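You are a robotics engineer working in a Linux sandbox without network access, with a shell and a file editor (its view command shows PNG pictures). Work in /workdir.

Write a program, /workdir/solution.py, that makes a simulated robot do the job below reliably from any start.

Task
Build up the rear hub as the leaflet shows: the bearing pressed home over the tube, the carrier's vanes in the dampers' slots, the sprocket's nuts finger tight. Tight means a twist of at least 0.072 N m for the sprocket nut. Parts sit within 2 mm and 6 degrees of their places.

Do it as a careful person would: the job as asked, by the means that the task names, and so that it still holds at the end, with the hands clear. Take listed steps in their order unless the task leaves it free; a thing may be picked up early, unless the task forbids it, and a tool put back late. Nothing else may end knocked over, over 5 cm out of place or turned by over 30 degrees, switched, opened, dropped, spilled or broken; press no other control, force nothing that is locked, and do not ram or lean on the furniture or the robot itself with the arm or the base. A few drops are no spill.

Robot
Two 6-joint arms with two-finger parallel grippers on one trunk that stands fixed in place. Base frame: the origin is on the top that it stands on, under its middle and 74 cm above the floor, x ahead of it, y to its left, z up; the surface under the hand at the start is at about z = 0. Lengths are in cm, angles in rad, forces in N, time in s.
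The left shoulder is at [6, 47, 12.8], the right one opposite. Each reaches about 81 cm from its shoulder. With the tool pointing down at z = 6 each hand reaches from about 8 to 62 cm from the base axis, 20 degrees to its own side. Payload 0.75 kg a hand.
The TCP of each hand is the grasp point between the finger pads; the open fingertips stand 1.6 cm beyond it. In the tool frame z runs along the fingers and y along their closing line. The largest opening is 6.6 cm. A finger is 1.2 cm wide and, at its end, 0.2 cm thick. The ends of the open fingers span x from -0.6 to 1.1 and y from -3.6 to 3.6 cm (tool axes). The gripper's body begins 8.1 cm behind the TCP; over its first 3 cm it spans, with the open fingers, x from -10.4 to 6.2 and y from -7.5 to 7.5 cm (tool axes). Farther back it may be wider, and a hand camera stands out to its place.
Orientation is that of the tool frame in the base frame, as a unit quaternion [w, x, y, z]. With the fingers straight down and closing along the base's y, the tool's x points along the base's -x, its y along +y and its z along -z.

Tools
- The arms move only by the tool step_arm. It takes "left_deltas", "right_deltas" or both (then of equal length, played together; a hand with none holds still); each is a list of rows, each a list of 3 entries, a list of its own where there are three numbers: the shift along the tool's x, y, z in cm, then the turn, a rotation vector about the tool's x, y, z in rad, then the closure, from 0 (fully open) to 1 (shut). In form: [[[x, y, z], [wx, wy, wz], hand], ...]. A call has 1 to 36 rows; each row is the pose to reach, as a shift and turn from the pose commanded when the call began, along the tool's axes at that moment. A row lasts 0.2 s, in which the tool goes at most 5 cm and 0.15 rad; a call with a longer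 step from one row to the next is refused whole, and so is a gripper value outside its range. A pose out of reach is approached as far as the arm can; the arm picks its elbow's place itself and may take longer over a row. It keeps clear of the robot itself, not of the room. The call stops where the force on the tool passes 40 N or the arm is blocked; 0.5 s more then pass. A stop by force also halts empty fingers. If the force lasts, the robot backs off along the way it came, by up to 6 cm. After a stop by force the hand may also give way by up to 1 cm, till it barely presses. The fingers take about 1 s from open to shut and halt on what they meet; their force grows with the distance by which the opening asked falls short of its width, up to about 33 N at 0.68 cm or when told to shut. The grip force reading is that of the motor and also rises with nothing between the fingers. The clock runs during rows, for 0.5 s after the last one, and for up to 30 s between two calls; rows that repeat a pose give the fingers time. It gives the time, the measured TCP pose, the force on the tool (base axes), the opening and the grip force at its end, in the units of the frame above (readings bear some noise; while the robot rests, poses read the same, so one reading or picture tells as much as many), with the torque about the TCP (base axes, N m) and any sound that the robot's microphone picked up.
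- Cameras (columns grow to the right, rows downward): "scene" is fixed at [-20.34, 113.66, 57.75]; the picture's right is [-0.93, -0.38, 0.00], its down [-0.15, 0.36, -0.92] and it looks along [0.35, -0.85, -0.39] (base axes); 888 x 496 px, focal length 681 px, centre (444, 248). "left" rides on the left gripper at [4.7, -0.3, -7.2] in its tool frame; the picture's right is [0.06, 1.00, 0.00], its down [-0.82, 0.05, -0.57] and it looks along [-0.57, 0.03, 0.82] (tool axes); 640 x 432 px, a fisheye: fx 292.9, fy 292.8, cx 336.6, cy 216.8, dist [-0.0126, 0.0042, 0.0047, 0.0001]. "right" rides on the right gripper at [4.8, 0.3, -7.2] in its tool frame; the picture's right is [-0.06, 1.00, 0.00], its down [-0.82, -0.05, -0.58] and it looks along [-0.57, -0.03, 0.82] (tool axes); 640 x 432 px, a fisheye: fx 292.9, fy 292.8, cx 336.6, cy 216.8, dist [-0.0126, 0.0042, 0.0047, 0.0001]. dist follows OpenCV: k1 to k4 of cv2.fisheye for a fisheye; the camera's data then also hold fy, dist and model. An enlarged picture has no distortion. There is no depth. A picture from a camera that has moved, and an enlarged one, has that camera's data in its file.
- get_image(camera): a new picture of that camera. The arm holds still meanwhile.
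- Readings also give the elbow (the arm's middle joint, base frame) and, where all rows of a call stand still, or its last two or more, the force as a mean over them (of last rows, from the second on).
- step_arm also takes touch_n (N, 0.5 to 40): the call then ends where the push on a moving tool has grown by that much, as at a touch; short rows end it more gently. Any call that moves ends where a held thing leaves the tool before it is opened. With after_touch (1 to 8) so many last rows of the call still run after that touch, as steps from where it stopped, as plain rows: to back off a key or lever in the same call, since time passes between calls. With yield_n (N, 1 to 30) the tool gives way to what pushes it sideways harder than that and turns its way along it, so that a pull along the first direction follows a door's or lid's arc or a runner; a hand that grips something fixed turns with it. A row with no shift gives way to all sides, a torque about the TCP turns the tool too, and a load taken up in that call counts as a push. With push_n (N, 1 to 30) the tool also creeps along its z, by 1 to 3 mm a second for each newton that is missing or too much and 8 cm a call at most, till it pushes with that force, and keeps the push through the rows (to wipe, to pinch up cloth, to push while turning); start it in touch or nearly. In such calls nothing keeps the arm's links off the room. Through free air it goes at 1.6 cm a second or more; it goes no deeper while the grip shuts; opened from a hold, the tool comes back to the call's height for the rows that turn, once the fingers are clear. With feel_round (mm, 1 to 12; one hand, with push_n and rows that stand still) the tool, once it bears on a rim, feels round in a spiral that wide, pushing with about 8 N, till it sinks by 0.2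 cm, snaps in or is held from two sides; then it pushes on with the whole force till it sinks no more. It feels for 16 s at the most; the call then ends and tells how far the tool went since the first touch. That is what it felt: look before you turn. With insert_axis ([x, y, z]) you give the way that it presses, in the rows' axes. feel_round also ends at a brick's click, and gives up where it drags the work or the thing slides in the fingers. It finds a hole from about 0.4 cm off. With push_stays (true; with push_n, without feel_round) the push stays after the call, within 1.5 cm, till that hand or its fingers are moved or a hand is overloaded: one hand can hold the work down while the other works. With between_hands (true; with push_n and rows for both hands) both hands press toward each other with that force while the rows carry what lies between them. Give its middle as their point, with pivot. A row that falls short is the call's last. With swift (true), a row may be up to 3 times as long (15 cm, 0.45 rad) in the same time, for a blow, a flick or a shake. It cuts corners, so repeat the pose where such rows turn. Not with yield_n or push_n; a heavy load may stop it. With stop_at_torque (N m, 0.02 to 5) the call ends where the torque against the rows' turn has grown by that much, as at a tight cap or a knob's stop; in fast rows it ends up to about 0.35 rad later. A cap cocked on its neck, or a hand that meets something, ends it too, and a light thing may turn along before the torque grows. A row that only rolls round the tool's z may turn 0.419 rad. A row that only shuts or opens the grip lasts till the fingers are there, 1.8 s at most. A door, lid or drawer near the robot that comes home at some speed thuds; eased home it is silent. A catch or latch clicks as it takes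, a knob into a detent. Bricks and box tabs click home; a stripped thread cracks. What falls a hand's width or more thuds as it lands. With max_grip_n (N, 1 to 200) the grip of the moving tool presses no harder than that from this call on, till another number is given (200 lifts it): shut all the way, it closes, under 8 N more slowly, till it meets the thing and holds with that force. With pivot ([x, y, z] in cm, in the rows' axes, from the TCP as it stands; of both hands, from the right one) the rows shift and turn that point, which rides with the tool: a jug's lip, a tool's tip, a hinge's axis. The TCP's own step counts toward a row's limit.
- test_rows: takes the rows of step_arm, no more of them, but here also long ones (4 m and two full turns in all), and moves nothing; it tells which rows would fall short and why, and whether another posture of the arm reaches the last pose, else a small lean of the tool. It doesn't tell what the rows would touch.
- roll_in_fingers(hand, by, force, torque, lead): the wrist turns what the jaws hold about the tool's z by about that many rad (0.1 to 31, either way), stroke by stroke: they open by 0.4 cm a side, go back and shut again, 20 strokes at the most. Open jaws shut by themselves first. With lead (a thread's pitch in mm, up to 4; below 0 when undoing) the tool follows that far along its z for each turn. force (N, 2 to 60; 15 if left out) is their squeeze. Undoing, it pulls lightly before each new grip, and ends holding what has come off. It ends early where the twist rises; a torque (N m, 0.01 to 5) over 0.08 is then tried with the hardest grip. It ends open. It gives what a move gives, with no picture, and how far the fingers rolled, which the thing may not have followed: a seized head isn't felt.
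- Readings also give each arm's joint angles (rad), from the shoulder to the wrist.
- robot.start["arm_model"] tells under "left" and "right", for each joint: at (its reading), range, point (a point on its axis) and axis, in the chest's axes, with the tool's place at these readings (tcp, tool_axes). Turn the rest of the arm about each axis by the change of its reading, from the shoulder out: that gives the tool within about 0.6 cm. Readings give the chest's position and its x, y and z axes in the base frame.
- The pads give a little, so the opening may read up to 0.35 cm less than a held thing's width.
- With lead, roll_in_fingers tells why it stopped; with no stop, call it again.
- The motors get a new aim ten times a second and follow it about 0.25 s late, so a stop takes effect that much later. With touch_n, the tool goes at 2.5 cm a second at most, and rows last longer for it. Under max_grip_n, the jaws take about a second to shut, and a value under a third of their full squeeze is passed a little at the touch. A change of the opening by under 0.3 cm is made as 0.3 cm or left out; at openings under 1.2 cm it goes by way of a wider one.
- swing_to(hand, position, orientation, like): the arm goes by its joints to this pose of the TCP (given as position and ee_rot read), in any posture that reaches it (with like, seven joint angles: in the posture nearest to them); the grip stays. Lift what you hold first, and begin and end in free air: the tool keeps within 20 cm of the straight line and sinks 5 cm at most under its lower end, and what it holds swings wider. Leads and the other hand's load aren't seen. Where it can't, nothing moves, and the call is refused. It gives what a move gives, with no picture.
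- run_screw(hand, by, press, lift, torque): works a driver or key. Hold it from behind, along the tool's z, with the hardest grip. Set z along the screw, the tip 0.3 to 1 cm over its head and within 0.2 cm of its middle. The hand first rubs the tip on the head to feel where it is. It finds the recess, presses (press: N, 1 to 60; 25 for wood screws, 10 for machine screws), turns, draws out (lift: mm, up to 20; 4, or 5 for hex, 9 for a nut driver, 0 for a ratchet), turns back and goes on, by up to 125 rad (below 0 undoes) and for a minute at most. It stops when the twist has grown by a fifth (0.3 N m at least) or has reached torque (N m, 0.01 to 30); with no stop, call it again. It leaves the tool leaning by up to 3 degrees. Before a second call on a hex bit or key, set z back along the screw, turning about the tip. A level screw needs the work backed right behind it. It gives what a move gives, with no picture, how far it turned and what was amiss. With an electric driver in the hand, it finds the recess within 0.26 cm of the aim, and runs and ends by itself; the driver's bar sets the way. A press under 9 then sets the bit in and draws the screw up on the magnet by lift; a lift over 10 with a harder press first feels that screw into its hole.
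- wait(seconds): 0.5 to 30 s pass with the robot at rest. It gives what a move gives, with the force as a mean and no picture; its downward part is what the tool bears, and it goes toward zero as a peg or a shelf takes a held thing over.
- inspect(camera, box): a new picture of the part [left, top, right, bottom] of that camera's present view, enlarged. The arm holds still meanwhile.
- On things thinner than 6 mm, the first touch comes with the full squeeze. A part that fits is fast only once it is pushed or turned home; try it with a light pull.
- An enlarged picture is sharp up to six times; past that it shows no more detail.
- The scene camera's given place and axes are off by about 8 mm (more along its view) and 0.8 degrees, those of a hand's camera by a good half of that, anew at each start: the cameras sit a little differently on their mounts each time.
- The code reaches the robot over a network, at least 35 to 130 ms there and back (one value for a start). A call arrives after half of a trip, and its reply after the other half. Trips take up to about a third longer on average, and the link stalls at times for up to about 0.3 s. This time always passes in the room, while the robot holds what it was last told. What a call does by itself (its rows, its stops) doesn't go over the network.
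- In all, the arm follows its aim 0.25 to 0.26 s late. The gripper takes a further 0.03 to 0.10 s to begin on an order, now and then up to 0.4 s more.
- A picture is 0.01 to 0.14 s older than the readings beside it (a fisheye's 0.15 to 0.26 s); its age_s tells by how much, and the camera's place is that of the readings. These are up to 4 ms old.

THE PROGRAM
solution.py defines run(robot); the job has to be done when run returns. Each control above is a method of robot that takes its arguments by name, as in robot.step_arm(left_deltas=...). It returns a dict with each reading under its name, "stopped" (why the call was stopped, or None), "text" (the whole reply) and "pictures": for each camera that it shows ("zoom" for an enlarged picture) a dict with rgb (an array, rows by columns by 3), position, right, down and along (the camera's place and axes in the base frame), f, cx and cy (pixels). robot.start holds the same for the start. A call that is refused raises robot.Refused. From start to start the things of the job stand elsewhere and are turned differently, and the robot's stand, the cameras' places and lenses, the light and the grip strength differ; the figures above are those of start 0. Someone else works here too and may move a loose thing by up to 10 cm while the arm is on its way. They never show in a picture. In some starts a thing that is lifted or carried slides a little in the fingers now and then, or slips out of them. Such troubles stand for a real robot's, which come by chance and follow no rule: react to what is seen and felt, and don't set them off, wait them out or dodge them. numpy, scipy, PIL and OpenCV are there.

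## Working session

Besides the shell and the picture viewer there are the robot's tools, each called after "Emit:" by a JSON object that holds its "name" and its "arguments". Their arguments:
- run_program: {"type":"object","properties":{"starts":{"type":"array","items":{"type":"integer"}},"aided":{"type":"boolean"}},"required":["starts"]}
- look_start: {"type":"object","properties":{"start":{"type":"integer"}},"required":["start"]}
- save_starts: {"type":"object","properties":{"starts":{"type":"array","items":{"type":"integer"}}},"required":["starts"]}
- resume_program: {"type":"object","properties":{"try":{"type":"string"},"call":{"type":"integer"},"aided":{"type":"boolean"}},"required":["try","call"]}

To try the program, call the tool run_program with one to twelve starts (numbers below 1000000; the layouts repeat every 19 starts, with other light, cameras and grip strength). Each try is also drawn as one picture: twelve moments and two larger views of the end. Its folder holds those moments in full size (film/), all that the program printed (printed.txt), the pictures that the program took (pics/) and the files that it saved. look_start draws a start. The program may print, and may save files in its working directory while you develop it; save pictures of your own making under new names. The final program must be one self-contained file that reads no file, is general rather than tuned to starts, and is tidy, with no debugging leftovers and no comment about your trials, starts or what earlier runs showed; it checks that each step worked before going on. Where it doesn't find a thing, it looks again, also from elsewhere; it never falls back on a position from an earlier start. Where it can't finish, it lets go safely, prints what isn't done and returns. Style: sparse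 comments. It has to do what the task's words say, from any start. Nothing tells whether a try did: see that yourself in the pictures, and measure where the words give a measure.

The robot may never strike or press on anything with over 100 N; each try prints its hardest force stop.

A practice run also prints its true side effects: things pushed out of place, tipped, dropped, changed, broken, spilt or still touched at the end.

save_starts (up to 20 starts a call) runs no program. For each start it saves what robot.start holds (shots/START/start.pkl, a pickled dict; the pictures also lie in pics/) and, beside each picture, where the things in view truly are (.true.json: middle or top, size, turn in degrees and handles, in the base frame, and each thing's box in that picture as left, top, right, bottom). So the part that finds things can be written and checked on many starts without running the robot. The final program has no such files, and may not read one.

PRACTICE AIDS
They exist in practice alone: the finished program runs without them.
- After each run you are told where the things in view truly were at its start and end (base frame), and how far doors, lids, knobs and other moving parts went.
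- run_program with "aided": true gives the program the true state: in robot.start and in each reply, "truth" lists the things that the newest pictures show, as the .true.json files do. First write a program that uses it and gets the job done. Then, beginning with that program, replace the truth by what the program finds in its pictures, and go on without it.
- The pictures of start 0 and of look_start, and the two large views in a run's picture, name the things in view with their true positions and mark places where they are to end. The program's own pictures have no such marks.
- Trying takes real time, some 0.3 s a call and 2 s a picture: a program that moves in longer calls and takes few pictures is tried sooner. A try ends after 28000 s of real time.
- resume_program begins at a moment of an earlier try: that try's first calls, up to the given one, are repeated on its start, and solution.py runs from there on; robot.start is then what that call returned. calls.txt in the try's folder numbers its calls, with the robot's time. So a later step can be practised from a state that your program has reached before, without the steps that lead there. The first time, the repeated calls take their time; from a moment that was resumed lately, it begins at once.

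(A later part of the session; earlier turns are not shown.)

```bash
cd /workdir && ls && wc -l src/* *.py
```

```text
__pycache__
c1.py
c2.py
c3.py
c4.py
c5.py
dev.py
devrobot.py
f1.py
f2.py
f3.py
f4.py
f5.py
f6.py
lay.py
m1.py
m2.py
m3.py
meas.py
mk.sh
mont.py
pics
runs
shots
solution.py
src
start0
tmp
x1.py
x2.py
x2a.py
x3.py
x4.py
xlib.py
   214 src/a_geom.py
   142 src/b_view.py
    85 src/c_kin.py
   150 src/d_arm.py
    48 src/e_cal.py
   187 src/h_bench.py
    19 c1.py
     7 c2.py
    51 c3.py
    12 c4.py
    33 c5.py
    21 dev.py
    28 devrobot.py
    15 f1.py
    10 f2.py
    13 f3.py
    13 f4.py
    12 f5.py
    10 f6.py
    16 lay.py
     6 m1.py
    23 m2.py
    72 m3.py
    98 meas.py
    16 mont.py
   977 solution.py
    21 x1.py
    64 x2.py
    37 x2a.py
    20 x3.py
    86 x4.py
    54 xlib.py
  2560 total
```

```bash
cd /workdir && cat src/a_geom.py src/b_view.py
```

```text
"""Builds up a rear hub: tube, bearing, four dampers, carrier, sprocket, four nuts. Lengths in cm."""
import cv2
import numpy as np
from scipy.optimize import least_squares
from scipy.spatial.transform import Rotation

PI = np.pi
norm, inv = np.linalg.norm, np.linalg.inv


# ---------------------------------------------------------------- geometry

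def rot(vector):
    return cv2.Rodrigues(np.array(vector, float))[0]


def rotvec(R):
    return Rotation.from_matrix(R[:3, :3]).as_rotvec()


def frame(p=(0, 0, 0), R=None):
    T = np.eye(4)
    T[:3, 3] = p
    if R is not None:
        T[:3, :3] = R
    return T


def upright(x=0.0, y=0.0, z=0.0, yaw=0.0):
    return frame((x, y, z), rot((0, 0, yaw)))


def nudge(d):
    return frame(d[3:], rot(d[:3]))


def offset(A, B):
    """Turn and shift that take frame A to frame B, in A's axes."""
    D = inv(A) @ B
    return np.r_[rotvec(D), D[:3, 3]]


def put(T, points):
    return np.asarray(points, float) @ T[:3, :3].T + T[:3, 3]


def wrap(angle, period=2 * PI):
    return (angle + period / 2) % period - period / 2


def heading(T):
    return np.arctan2(T[1, 0], T[0, 0])


def tilt(T):
    return np.arccos(min(1.0, T[2, 2]))


def levelled(T, z=None):
    return upright(T[0, 3], T[1, 3], T[2, 3] if z is None else z, heading(T))


def apart(A, B):
    return norm(A[:2, 3] - B[:2, 3])


def polar(r, angle):
    return np.array([r * np.cos(angle), r * np.sin(angle)])


# ---------------------------------------------------------------- shapes of the parts

def arc(r, z, n, centre=(0, 0), span=PI):
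    a = ((np.arange(n) + 0.5) / n * 2 - 1) * span
    return np.c_[centre[0] + r * np.cos(a), centre[1] + r * np.sin(a), 0 * a + z, -np.sin(a), np.cos(a), 0 * a]


def line(a, b, n):
    a, b = np.array(a, float), np.array(b, float)
    along = a + ((np.arange(n) + 0.5) / n)[:, None] * (b - a)
    return np.c_[along, np.tile((b - a) / norm(b - a), (n, 1))]


def around(edges, n, first=0.0):
    E = np.vstack(edges)
    turns = [rot((0, 0, first + 2 * PI * i / n)) for i in range(n)]
    return [np.c_[E[:, :3] @ R.T, E[:, 3:] @ R.T] for R in turns]


class Shape:
    """Edge samples (place, tangent), upright cylinders seen by their outline, and a height map."""
    CELL = 0.04

    def __init__(self, name, fold, radius, height, edges, relief, posts=()):
        self.name, self.fold, self.radius, self.height = name, fold, radius, height
        self.edges, self.posts = np.vstack(edges), posts
        self.half = int(radius / self.CELL) + 6
        x, y = np.meshgrid(*[np.arange(-self.half, self.half + 1) * self.CELL] * 2, indexing='ij')
        self.relief = cv2.erode(relief(x, y, np.hypot(x, y)).astype(np.float32), np.ones((3, 3), np.uint8))

    def samples(self, eye):
        edges = [self.edges]
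        for centre, r, z0, z1, n in self.posts:
            d = eye[:2] - centre
            if norm(d) > 1.5 * r:
                for side in (-1, 1):
                    xy = centre + polar(r, np.arctan2(d[1], d[0]) + side * np.arccos(r / norm(d)))
                    edges.append(line((*xy, z0), (*xy, z1), n))
        return np.vstack(edges)

    def hides(self, points, eye):
        ray = eye - points
        ray /= norm(ray, axis=1)[:, None]
        rise = np.maximum(ray[:, 2], 0.2)
        first = np.maximum(0.12, -points[:, 2] / rise)
        last = np.maximum(first, (self.height - points[:, 2]) / rise)
        t = first[:, None] + (last - first)[:, None] * np.linspace(0, 1, 28) ** 1.5
        Q = points[:, None] + ray[:, None] * t[..., None]
        i = np.clip(np.rint(Q[..., :2] / self.CELL).astype(int) + self.half, 0, 2 * self.half)
        top = self.relief[i[..., 0], i[..., 1]]
        return ((top > 0) & (Q[..., 2] < top - 0.07)).any(1)


BOSS_TOP, SEAT, RIM, POCKET = 7.05, 5.85, 6.0, 4.6
PLATE, STEP, STUD_TOP, BOLT_CIRCLE = 2.3, 3.1, 4.4, 4.5
STUDS = [polar(BOLT_CIRCLE, PI / 4 + k * PI / 2) for k in range(4)]
DAMPER_AXIS = 3.85
DAMPER_BLOCK = np.array([(-1.36, 0.5), (1.87, 0.5), (1.6, 1.82), (1.03, 3.0), (0.42, 3.8), (-1.83, 1.56)])


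def off_stud(x, y):
    return np.hypot(abs(x) - STUDS[0][0], abs(y) - STUDS[0][1])


def make_hub():
    edges = [arc(6.4, RIM, 72), arc(5.79, RIM, 72), arc(2.4, BOSS_TOP, 40), arc(1.95, BOSS_TOP, 36),
             arc(0.945, 5.7, 24), arc(1.1, SEAT, 16), arc(1.88, SEAT, 20), arc(7.2, 4.41, 72), arc(5.79, POCKET, 40)]
    edges += around([line((2.6, s, 5.94), (5.6, s, 5.94), 8) for s in (-0.245, 0.245)], 4, PI / 4)
    edges += around([arc(0.16, 4.41, 4, (6.82, 0))], 20)

    def relief(x, y, r):
        rib = np.minimum(abs(x - y), abs(x + y)) < 0.35
        return np.select([r < 0.95, r < 1.9, r < 2.4, (r < 5.8) & rib, r < 5.8, r < 6.4, r < 7.2],
                         [1, SEAT, BOSS_TOP, 5.95, POCKET, RIM, 4.4], 0)
    return Shape('hub', 4, 7.2, BOSS_TOP, edges, relief)


def make_tube():
    edges = [arc(0.595, 4.8, 24), arc(0.725, 4.8, 16), arc(0.825, 4.7, 24), arc(0.825, 0.1, 20)]
    return Shape('tube', 0, 0.825, 4.8, edges, lambda x, y, r: ((r > 0.6) & (r < 0.825)) * 4.72,
                 [(np.zeros(2), 0.825, 0.2, 4.6, 16)])


def make_bearing():
    edges = [arc(1.545, 1.2, 48), arc(0.888, 1.2, 36), arc(1.84, 1.11, 36), arc(1.84, 0.06, 36), arc(0.595, 1.11, 20)]
    return Shape('bearing', 0, 1.85, 1.2, edges, lambda x, y, r: ((r > 0.6) & (r < 1.85)) * 1.15,
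                 [(np.zeros(2), 1.84, 0.15, 1.05, 4)])


def make_damper():
    edges = []
    sides = list(zip(DAMPER_BLOCK, np.roll(DAMPER_BLOCK, -1, 0)))
    for flip in ((1, 1), (1, -1)):
        for a, b in sides:
            trim = 0.15 * (b - a) / norm(b - a)
            edges += [line((*(a + trim) * flip, z), (*(b - trim) * flip, z), int(norm(b - a) * 3.5) + 1)
                      for z in (0.06, 2.33)]

    def relief(x, y, r):
        block = np.all([(b[0] - a[0]) * (abs(y) - a[1]) > (b[1] - a[1]) * (x - a[0]) for a, b in sides], 0)
        return np.select([block, (abs(y) < 0.6) & (x > -1.05) & (x < 1.5)], [2.35, 0.4], 0)
    return Shape('damper', 1, 3.9, 2.4, edges, relief)


def make_carrier():
    edges = [arc(6.4, PLATE - 0.1, 90), arc(6.4, 0.63, 72), arc(2.71, STEP, 32), arc(2.85, PLATE + 0.02, 32),
             arc(1.7, 4.6, 32), arc(1.8, STEP, 24), arc(0.63, 4.6, 24)]
    edges += [arc(r, z, 12, c) for c in STUDS for r, z in ((0.29, STUD_TOP), (0.39, PLATE))]
    posts = [(c, 0.39, PLATE + 0.1, STUD_TOP - 0.15, 9) for c in STUDS] + [(np.zeros(2), 1.8, STEP, 4.5, 5)]

    def relief(x, y, r):
        return np.select([r < 0.63, r < 1.8, r < 2.85, off_stud(x, y) < 0.39, r < 6.4],
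                         [2, 4.55, STEP - 0.05, STUD_TOP - 0.05, PLATE - 0.05], 0)
    return Shape('carrier', 4, 6.4, 4.6, edges, relief, posts)


def make_sprocket():
    edges, w = [], 0.417
    for z, n in ((0.6, 2), (0.0, 1)):
        window = [arc(4.03, z, 4 * n, span=w), arc(5.98, z, 6 * n, span=w)]
        window += [line((*polar(4.1, s), z), (*polar(5.9, s), z), 3 * n) for s in (-w, w)]
        edges += [arc(2.895, z, 24 * n)] + around(window, 4) + [arc(0.455, z, 6 * n, c) for c in STUDS]
    edges += around([line((7.21, 0.29 * s, 0.6), (7.55, 0.11 * s, 0.6), 1) for s in (-1, 1)], 36)
    edges += around([line((6.905, -0.05, 0.6), (6.905, 0.05, 0.6), 1)], 36, PI / 36)

    def relief(x, y, r):
        a = np.arctan2(y, x)
        window = (abs(wrap(a, PI / 2)) < w) & (r > 4.03) & (r < 5.98)
        rim = 6.9 + 0.7 * np.clip(1.15 - abs(wrap(a, PI / 18)) / 0.062, 0, 1)
        return ((r > 2.9) & (r < rim) & ~window & (off_stud(x, y) > 0.455)) * 0.6
    return Shape('sprocket', 4, 7.6, 0.6, edges, relief)


def make_nut():
    edges = [arc(0.428, 1.05, 30), arc(0.845, 0.1, 30)]
    edges += around([line((0.65, -0.32, 1.05), (0.65, 0.32, 1.05), 6), line((0.65, 0.375, 0.35), (0.65, 0.375, 1), 3)], 6)

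    def relief(x, y, r):
        return np.select([r < 0.43, r * np.cos(wrap(np.arctan2(y, x), PI / 3)) < 0.65, r < 0.85], [0, 1.05, 0.1], 0)
    return Shape('nut', 6, 0.85, 1.05, edges, relief)


HUB, TUBE, BEARING, DAMPER = make_hub(), make_tube(), make_bearing(), make_damper()
CARRIER, SPROCKET, NUT = make_carrier(), make_sprocket(), make_nut()


# ---------------------------------------------------------------- pictures

class View:
    """One picture. Poses in it are in the camera's frame; `told` is where the camera is said to be."""

    def __init__(self, picture):
        self.rgb = picture['rgb']
        self.size = np.array(self.rgb.shape[1::-1])
        self.f = np.array([picture['f'], picture.get('fy', picture['f'])])
        self.centre = np.array([picture['cx'], picture['cy']]) - 0.5
        self.dist = picture['dist'] if picture.get('model') == 'fisheye' else None
        U, _, V = np.linalg.svd(np.array([picture['right'], picture['down'], picture['along']]).T)
        self.told = self.pose = frame(picture['position'], U @ V)
        tone = np.sqrt(self.rgb.astype(np.float32))
        self.tone = cv2.GaussianBlur(tone * float(180 / max(np.percentile(tone[::8, ::8], 75), 6)), (0, 0), 0.9)
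        self.free = np.ones(self.rgb.shape[:2], np.uint8)
        if self.dist is not None:
            v, u = np.indices(self.free.shape)
            self.free[np.hypot(u - self.centre[0], v - self.centre[1]) > 1.06 * self.f[0]] = 0

    def pixels(self, P):
        if self.dist is None:
            return P[..., :2] / np.maximum(P[..., 2:], 0.1) * self.f + self.centre
        r = norm(P[..., :2], axis=-1, keepdims=True) + 1e-9
        theta = np.minimum(np.arctan2(r, P[..., 2:]), 1.5)
        return P[..., :2] / r * theta * np.polyval([*self.dist[::-1], 1], theta ** 2) * self.f + self.centre

    def rays(self, uv):
        xy = (np.asarray(uv, float) - self.centre) / self.f
        if self.dist is not None:
            r = theta = norm(xy, axis=-1, keepdims=True) + 1e-9
            for _ in range(4):
                theta = r / np.polyval([*self.dist[::-1], 1], theta ** 2)
            return np.concatenate([xy / r * np.sin(theta), np.cos(theta)], -1)
        return np.concatenate([xy, np.ones_like(xy[..., :1])], -1)

    def shows(self, uv):
        i = np.clip(np.rint(uv).astype(int), 0, self.size - 1)
        return (uv > 3).all(-1) & (uv < self.size - 4).all(-1) & (self.free[i[..., 1], i[..., 0]] > 0)

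    def block(self, points, margin=3):
        uv = np.clip(self.pixels(points), -3000, 3000).astype(np.int32)
        hull = cv2.convexHull(uv)
        cv2.fillConvexPoly(self.free, hull, 0)
        cv2.polylines(self.free, [hull], True, 0, 2 * margin)

    def outline(self, shape, C, others=()):
        """The visible edge samples of a shape at C: places on the shape, pixels, unit normals."""
        eye = inv(C)[:3, 3]
        E = shape.samples(eye)
        uv = self.pixels(put(C, E[:, :3]))
        keep = self.shows(uv)
        E, uv = E[keep], uv[keep]
        keep = ~shape.hides(E[:, :3], eye)
        for other, D in others:
            keep &= ~other.hides(put(inv(D) @ C, E[:, :3]), inv(D)[:3, 3])
        E, uv = E[keep], uv[keep]
        t = self.pixels(put(C, E[:, :3] + 0.01 * E[:, 3:])) - uv
        t /= norm(t, axis=1)[:, None] + 1e-12
        return E[:, :3], uv, t[:, ::-1] * (-1, 1)

    def edges(self, uv, normal, reach):
        """For each sample, how far along its normal the likeliest edge lies, and how strong it is."""
        k = np.arange(-int(2 * reach + 2), int(2 * reach + 2) + 1.0)
        profile = 0
        for side in (-1.5, 0, 1.5):
            q = uv[:, None] + normal[:, None] * k[:, None] + side * normal[:, None, ::-1] * (1, -1)
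            profile = profile + cv2.remap(self.tone, q.astype(np.float32), None, cv2.INTER_LINEAR,
                                          borderMode=cv2.BORDER_REPLICATE) / 3
        g = norm(profile[:, 2:] - profile[:, :-2], axis=2)
        a, b, c, k = g[:, :-2], g[:, 1:-1], g[:, 2:], k[2:-2]
        merit = np.minimum(b, 25) ** 0.7 * ((b > a) & (b >= c)) * np.exp(-0.5 * (k / reach) ** 2)
        i, j = np.arange(len(g)), merit.argmax(1)
        a, b, c = a[i, j], b[i, j], c[i, j]
        shift = k[j] + np.clip(0.5 * (a - c) / np.minimum(a - 2 * b + c, -1e-6), -1, 1)
        return shift, np.clip((b - 3) / 9, 0, 1) * (merit[i, j] > 0)

    def slopes(self, C, P, uv, normal):
        """How the samples move along their normals with a turn and shift of the shape."""
        g = np.stack([((self.pixels(put(C, P + 0.01 * e)) - uv) * normal).sum(1) / 0.01 for e in np.eye(3)], 1)
        return np.c_[np.cross(P, g), g]

    def fit(self, shape, C, expected, sigma, others=(), reaches=(7, 5, 3, 2, 1.5)):
        """Settles the shape's edges on the picture's, with `expected` +- `sigma` as what is known before."""
        prior = np.diag(1 / np.square(sigma))
        for reach in reaches:
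            P, uv, normal = self.outline(shape, C, others)
            if len(P) < 12:
                return Match(C, 0.0, 0, prior * 0)
            shift, strength = self.edges(uv, normal, reach)
            J, step, known = self.slopes(C, P, uv, normal), np.zeros(6), offset(C, expected)
            for scale in (1.0, 0.6, 0.35, 0.3):
                w = strength / (1 + ((shift - J @ step) / (scale * reach)) ** 2)
                w = w / (0.25 + 0.004 * len(P))
                info = J.T @ (J * w[:, None])
                step = np.linalg.solve(info + prior, J.T @ (w * shift) + prior @ known)
            C = C @ nudge(step)
        agree = strength * np.exp(-0.5 * ((shift - J @ step) / 0.9) ** 2)
        return Match(C, float(agree.mean()), len(P), info)

    def seek(self, shape, C, spread, turns=(0.0,), others=(), count=2):
        """The likeliest poses within `spread` of C, found by sliding the outline over the picture."""
        middle = put(C, (0, 0, shape.height))
        px = norm(self.pixels(middle + (0.1, 0, 0)) - self.pixels(middle)) * 10
        cell = max(1.0, px * min(0.17, shape.radius / 9), px * spread / 40)
        n = int(np.ceil(spread * px / cell))
        maps, found = self.edge_maps(cell), []
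        maps = np.pad(maps, ((0, 0), (n, n + 2), (n, n + 2)))
        for turn in turns:
            D = C @ upright(yaw=turn)
            _, uv, normal = self.outline(shape, D, others)
            if len(uv) < 12:
                continue
            kinds = np.rint(np.arctan2(normal[:, 1], normal[:, 0]) / PI * 8).astype(int) % 8
            votes = np.zeros((2 * n + 1, 2 * n + 1), np.float32)
            for (u, v), kind in zip(np.rint((uv + 0.5) / cell - 0.5).astype(int), kinds):
                votes += maps[kind, v:v + 2 * n + 1, u:u + 2 * n + 1]
            for _ in range(count):
                v, u = np.unravel_index(votes.argmax(), votes.shape)
                ray = self.rays(self.pixels(middle) + (np.array([u, v]) - n) * cell)
                there = ray * (middle @ C[:3, 2]) / min(ray @ C[:3, 2], -0.05)
                found.append((votes[v, u] / len(uv), frame(there - middle) @ D))
                cv2.circle(votes, (int(u), int(v)), 3, -1e6, -1)
        found.sort(key=lambda entry: -entry[0])
        return [D for _, D in found[:count]]

    def edge_maps(self, cell):
        small = cv2.resize(self.tone, None, fx=1 / cell, fy=1 / cell, interpolation=cv2.INTER_AREA)
        free = cv2.resize(self.free, small.shape[1::-1], interpolation=cv2.INTER_NEAREST)
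        gx, gy = cv2.Sobel(small, -1, 1, 0) / 8, cv2.Sobel(small, -1, 0, 1) / 8
        maps = np.array([norm(gx * float(np.cos(a)) + gy * float(np.sin(a)), axis=2) for a in np.arange(8) * PI / 8])
        top = maps.max(0)
        maps = (maps / (top + 1e-6)) ** 4 * top / (top + 5) * free
        maps -= 0.7 * maps.mean(0)
        return np.array([cv2.GaussianBlur(m, (0, 0), 0.7) for m in maps])


class Match:
    def __init__(self, pose, score, samples, info):
        self.pose, self.score, self.samples, self.info = pose, score, samples, info
```

```bash
cd /workdir && cat src/c_kin.py src/d_arm.py src/e_cal.py
```

```text
# ---------------------------------------------------------------- the arms
# A "hand" frame has its origin between the fingertips, z up along the fingers, x away from the camera.

TIP = frame((0, 0, 1.6), np.diag([-1.0, 1.0, -1.0]))


def about_y(a):
    c, s = np.cos(a), np.sin(a)
    return np.array([[c, 0, s], [0, 1, 0], [-s, 0, c]])


def about_z(a):
    c, s = np.cos(a), np.sin(a)
    return np.array([[c, -s, 0], [s, c, 0], [0, 0, 1]])


def leaning(angle, towards=0.0):
    """The fingers point that far from straight down, towards a heading."""
    return frame(R=about_z(towards) @ about_y(-angle) @ about_z(-towards))


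def raised(T, dz):
    return frame((0, 0, dz)) @ T


def at_height(T, z):
    return raised(T, z - T[2, 3])


def finger_edges(width):
    edges = []
    for s in (-1, 1):
        y = width / 2 - 0.01
        edges += [line((-0.72, s * y, 0), (0.08, s * y, 0), 10),
                  line((0.216, s * (y + 0.01), 0.1), (1.453, s * (y + 0.357), 3.5), 24),
                  line((-0.861, s * (y + 0.259), 0.2), (-1.323, s * (y + 1.273), 2.5), 20)]
    return Shape('fingers', 1, 1.5, 0.0, edges, lambda x, y, r: 0 * r)


def finger_body(width, side):
    corners = [(-0.9, 0, 0), (0.2, 0, 0), (-0.9, 0.2, 0), (0.2, 0.2, 0), (2.2, 0.55, 5.5), (-1.3, 0.3, 2.5),
               (-1.4, 1.35, 2.5), (-1.9, 2.9, 5.5), (-1.9, 0.55, 5.5), (2.2, 3.5, 5.5)]
    return (np.array(corners) + (0, width / 2, 0)) * (1, side, 1)


class Linkage:
    """Joints: waist, upper arm from upright, elbow, forearm roll, wrist bend, wrist roll."""
    LOW = np.array([-2.9, -1.2, 0.5, -1.5, 0.25, -2.85])
    HIGH = np.array([2.9, 1.35, 2.85, 1.5, 2.13, 2.85])

    def __init__(self, model, chest):
        points = np.array(model['point'])
        self.shoulder = points[1] + chest
        self.upper, self.fore = norm(points[3] - points[1]), norm(points[5] - points[3])
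        self.palm = norm(model['tcp'] - points[5]) + TIP[2, 3]

    def hand(self, q):
        waist = about_z(q[0])
        fore = waist @ about_y(q[1] + q[2])
        R = fore @ about_z(q[3]) @ about_y(q[4]) @ about_z(q[5])
        p = self.upper * (waist @ about_y(q[1]))[:, 2] + self.fore * fore[:, 2] + self.palm * R[:, 2]
        return frame(self.shoulder + p, R @ TIP[:3, :3])

    def joints(self, H):
        w = H[:3, 3] + self.palm * H[:3, 2] - self.shoulder
        a, b = self.upper, self.fore
        elbow = np.arccos(np.clip((w @ w - a * a - b * b) / (2 * a * b), -1, 1))
        waist = np.arctan2(w[1], w[0])
        upper = np.arctan2(norm(w[:2]), w[2]) - np.arctan2(b * np.sin(elbow), a + b * np.cos(elbow))
        R = (about_z(waist) @ about_y(upper + elbow)).T @ H[:3, :3] @ TIP[:3, :3]
        return np.array([waist, upper, elbow, np.arctan2(R[1, 2], R[0, 2]), np.arccos(np.clip(R[2, 2], -1, 1)),
                         np.arctan2(R[2, 1], -R[2, 0])])

    def course(self, H):
        """Bearing, range and height from the shoulder, then lean and twist: blends of these stay in reach."""
        d = H[:3, 3] - self.shoulder
        bearing = np.arctan2(d[1], d[0])
        R = about_z(-bearing) @ H[:3, :3]
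        lean = np.array([-R[1, 2], R[0, 2], 0]) / np.sinc(tilt(R) / PI)
        return np.array([bearing, norm(d[:2]), d[2], lean[0], lean[1], heading(rot(-lean) @ R)])

    def on_course(self, c):
        return frame(self.shoulder + (*polar(c[1], c[0]), c[2]), about_z(c[0]) @ rot((c[3], c[4], 0)) @ about_z(c[5]))


class Arm:
    """One arm, steered by where its hand truly is: the joints' zero errors and their play are allowed for."""
    PLAY = np.array([2.5, 12, 7.5, 2, 2, 2]) / 1000
    OPEN = 6.6

    def __init__(self, robot, side):
        self.robot, self.side = robot, side
        self.links = Linkage(robot.start['arm_model'][side], robot.start['chest position'])
        self.zero, self.slack, self.closure = np.zeros(6), np.zeros(6), 0.0
        self.load = self.held = None
        self.parked = False
        self.note(robot.start)
        self.lens = View(robot.start['pictures'][side])
        self.mount = self.nominal_mount = inv(self.hand) @ self.lens.told

    def note(self, reply):
        w, x, y, z = reply[self.side + '_ee_rot']
        tool = frame(reply[self.side + '_position'], Rotation.from_quat([x, y, z, w]).as_matrix())
        self.q = self.links.joints(tool @ TIP)
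        self.width, self.force = reply[self.side + '_width'], np.array(reply[self.side + '_contact_force'])
        self.reply, self.stopped = reply, reply.get('stopped')

    @property
    def hand(self):
        return self.links.hand(self.q + self.zero)

    def camera(self, q):
        return self.links.hand(q + self.zero) @ self.mount

    def reaches(self, H):
        q = self.links.joints(H) - self.zero
        return bool(((q > self.links.LOW) & (q < self.links.HIGH)).all())

    def bearing(self, T):
        return self.links.course(T)[0]

    def span(self, T):
        return norm(T[:2, 3] - self.links.shoulder[:2])

    def path(self, start, goal, pace):
        a, b = self.links.course(start), self.links.course(goal)
        d = b - a
        travel = norm([d[0] * max(a[1], b[1]), d[1], d[2]])
        turn = norm(d[3:5]) + abs(d[0] + d[5])
        n = max(travel / pace, turn / 0.13)
        ramp = np.r_[0.35, 0.7] if n > 3 else np.zeros(0)
        steps = np.r_[ramp, np.ones(int(np.ceil(max(n - 2 * ramp.sum(), 1)))), ramp[::-1]]
        return [self.links.on_course(a + d * t) for t in np.cumsum(steps) / steps.sum()]

    def follow(self, poses, hold=1, **options):
        """Plays hand poses as rows, each joint being led by its play in the direction that it moves."""
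        for i in range(0, len(poses), 21):
            before = turned = self.q
            slack, rows = self.slack, []
            origin = last = self.links.hand(before + slack) @ TIP
            for H in poses[i:i + 21]:
                aim = self.links.joints(H) - self.zero
                moves = abs(aim - turned) > self.PLAY / 5 + 0.0005
                slack, turned = np.where(moves, np.sign(aim - turned) * self.PLAY, slack), np.where(moves, aim, turned)
                step = offset(last, self.links.hand(aim + slack) @ TIP)
                n = int(max(norm(step[:3]) / 0.145, norm(step[3:]) / 4.8)) + 1
                rows += [offset(origin, last @ nudge(step * (k + 1) / n)) for k in range(n)]
                last = last @ nudge(step)
            self.send((rows + rows[-1:] * hold)[:36], **options)
            moved = abs(self.q - before) > 0.003
            self.slack = np.where(moved, slack, np.clip(aim + slack - self.q, -self.PLAY, self.PLAY))
            if self.stopped:
                return False
        return True

    def send(self, rows, **options):
        rows = [[list(map(float, r[3:])), list(map(float, r[:3])), self.closure] for r in rows]
        self.note(self.robot.step_arm(**{self.side + '_deltas': rows}, **options))

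    def move(self, *goals, pace=4.0, **options):
        poses = [self.hand]
        for goal in goals:
            poses += self.path(poses[-1], goal, pace)
        return self.follow(poses[1:], **options)

    def run_up(self, goal, share):
        """A pose from which every large joint goes one way to the goal, so that friction costs no accuracy."""
        return frame((*polar(0.25 * share, self.bearing(goal) + PI / 2), share)) @ goal

    def line_up(self, goal, point=(0, 0, 0), within=0.05):
        """Comes down to just over the goal, with a point of the hand right over its place."""
        self.move(self.run_up(goal, 2.6), pace=3, hold=0)
        self.move(raised(goal, 1.7), raised(goal, 0.7), pace=0.5)
        for _ in range(6):
            H = self.hand
            here, miss = put(H, point), put(goal, point) - put(H, point)
            if norm(miss[:2]) < within and miss[2] > -0.45:
                return True
            bend = np.clip(miss[:2] @ polar(1, self.bearing(H)), -0.15, 0.15) / self.links.palm
            drop = max(-miss[2], 0) * 0.4
            self.move(frame(here + (*miss[:2], -drop)) @ leaning(bend, self.bearing(H)) @ frame(-here) @ H, pace=0.5)
        return norm((put(goal, point) - put(self.hand, point))[:2]) < 2.5 * within

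    def sink(self, depth, pace=0.4, **options):
        return self.move(raised(self.hand, -depth), pace=pace, **options)

    def sink_to(self, z, within=0.08):
        """Goes straight down to a height without passing it; False if something is in the way."""
        for _ in range(5):
            left = self.hand[2, 3] - z
            if left < within or not self.sink(left - 0.15 * (left > 0.5)):
                break
        return self.hand[2, 3] - z < 2 * within

    def jaws(self, width, **options):
        self.closure = float(np.clip(1 - width / self.OPEN, 0, 1))
        self.send([np.zeros(6)], **options)

    def look(self, points=None, box=None):
        """An enlarged picture that takes in these places."""
        if box is None:
            uv = self.lens.pixels(put(inv(self.camera(self.q)), points))
            low, high = uv.min(0), uv.max(0)
            half = np.clip((high - low).max() / 2, 54, 214)
            middle = np.clip((low + high) / 2, half, self.lens.size - half)
            box = [*(middle - half), *(middle + half)]
        view = View(self.robot.inspect(camera=self.side, box=[int(v) for v in box])['pictures']['zoom'])
        view.arm, view.q, view.width = self, self.q, self.width
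        view.pose = self.camera(self.q)
        return view

    def mask_fingers(self, view):
        for side in (-1, 1):
            view.block(put(inv(self.mount), finger_body(view.width, side)))

    def find_mount(self):
        """Finds how the camera sits on the hand from pictures of the fingers."""
        views = []
        for width in (1.0, 3.6, self.OPEN):
            self.jaws(width)
            views.append((self.look(box=(186, 70, 486, 370)), finger_edges(self.width)))
        told, best = inv(self.nominal_mount), None
        for depth in (-1.4, -0.7, 0, 0.7, 1.4):
            view, shape = views[1]
            for C in view.seek(shape, frame((0, 0, depth)) @ told, 1.6):
                matches = [v.fit(s, C, C, [0.015] * 3 + [0.5] * 3, reaches=(12, 8, 5, 3, 2, 1.5)) for v, s in views]
                if best is None or sum(m.score for m in matches) > sum(m.score for m in best):
                    best = matches
        self.finger_matches = best
        info = sum(m.info for m in best) + np.diag([4e3] * 3 + [1] * 3)
        pull = sum(m.info @ offset(best[1].pose, m.pose) for m in best)
        self.mount = inv(best[1].pose @ nudge(np.linalg.solve(info, pull)))
        return min(m.score for m in best) > 0.4


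# ---------------------------------------------------------------- things and calibration

class Thing:
    def __init__(self, shape, pose):
        self.shape, self.pose, self.rest = shape, pose, pose[2, 3]

    @property
    def top(self):
        return self.pose[2, 3] + self.shape.height

    def bounds(self, margin=0.0):
        r = self.shape.radius + margin
        return put(self.pose, np.vstack([arc(r, z, 12)[:, :3] for z in (0, self.shape.height)]))


def weight(info, turn, shift):
    """Root of a match's information, capped by what the shapes and the arm's model are good for."""
    covariance = inv(info + 1e-6 * np.eye(6)) + np.diag([turn ** 2] * 3 + [shift ** 2] * 3)
    return np.linalg.cholesky(inv(covariance)).T


def calibrate(arms, sightings):
    """Finds the joints' zero errors and the cameras' mounts from (view, thing, match) of things at rest."""
    things = list({id(t): t for _, t, _ in sightings}.values())
    rests = [t.pose for t in things]
    usual = np.r_[0.012, 0.005, 0.005, 0.045, 0.045, 0.045, [0.009] * 3, 0.5, 0.5, 1.0]
    weights = [weight(m.info, 0.002, 0.03) for _, _, m in sightings]
    finger_weights = [[weight(m.info, 0.003, 0.03) for m in arm.finger_matches] for arm in arms]

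    def misfit(x):
        out = []
        for arm, own, roots in zip(arms, x[:12 * len(arms)].reshape(-1, 12), finger_weights):
            arm.zero, arm.mount = own[:6], arm.nominal_mount @ nudge(own[6:])
            out += [own / usual] + [W @ offset(m.pose, inv(arm.mount)) for m, W in zip(arm.finger_matches, roots)]
        for thing, rest, own in zip(things, rests, x[12 * len(arms):].reshape(-1, 3)):
            thing.pose = rest @ upright(own[0], own[1], 0, own[2])
        for (view, thing, match), W in zip(sightings, weights):
            miss = offset(match.pose, inv(view.arm.camera(view.q)) @ thing.pose)
            miss[2] = wrap(miss[2], 2 * PI / thing.shape.fold)
            out.append(W @ miss)
        return np.concatenate(out)

    x = np.concatenate([np.r_[arm.zero, offset(arm.nominal_mount, arm.mount)] for arm in arms] + [np.zeros(3 * len(things))])
    x = least_squares(misfit, x, loss='soft_l1', x_scale='jac', max_nfev=25).x
    x = least_squares(misfit, x, loss='cauchy', f_scale=2.5, x_scale='jac', max_nfev=15).x
    return norm(misfit(x)[-6 * len(sightings):].reshape(-1, 6), axis=1)
```

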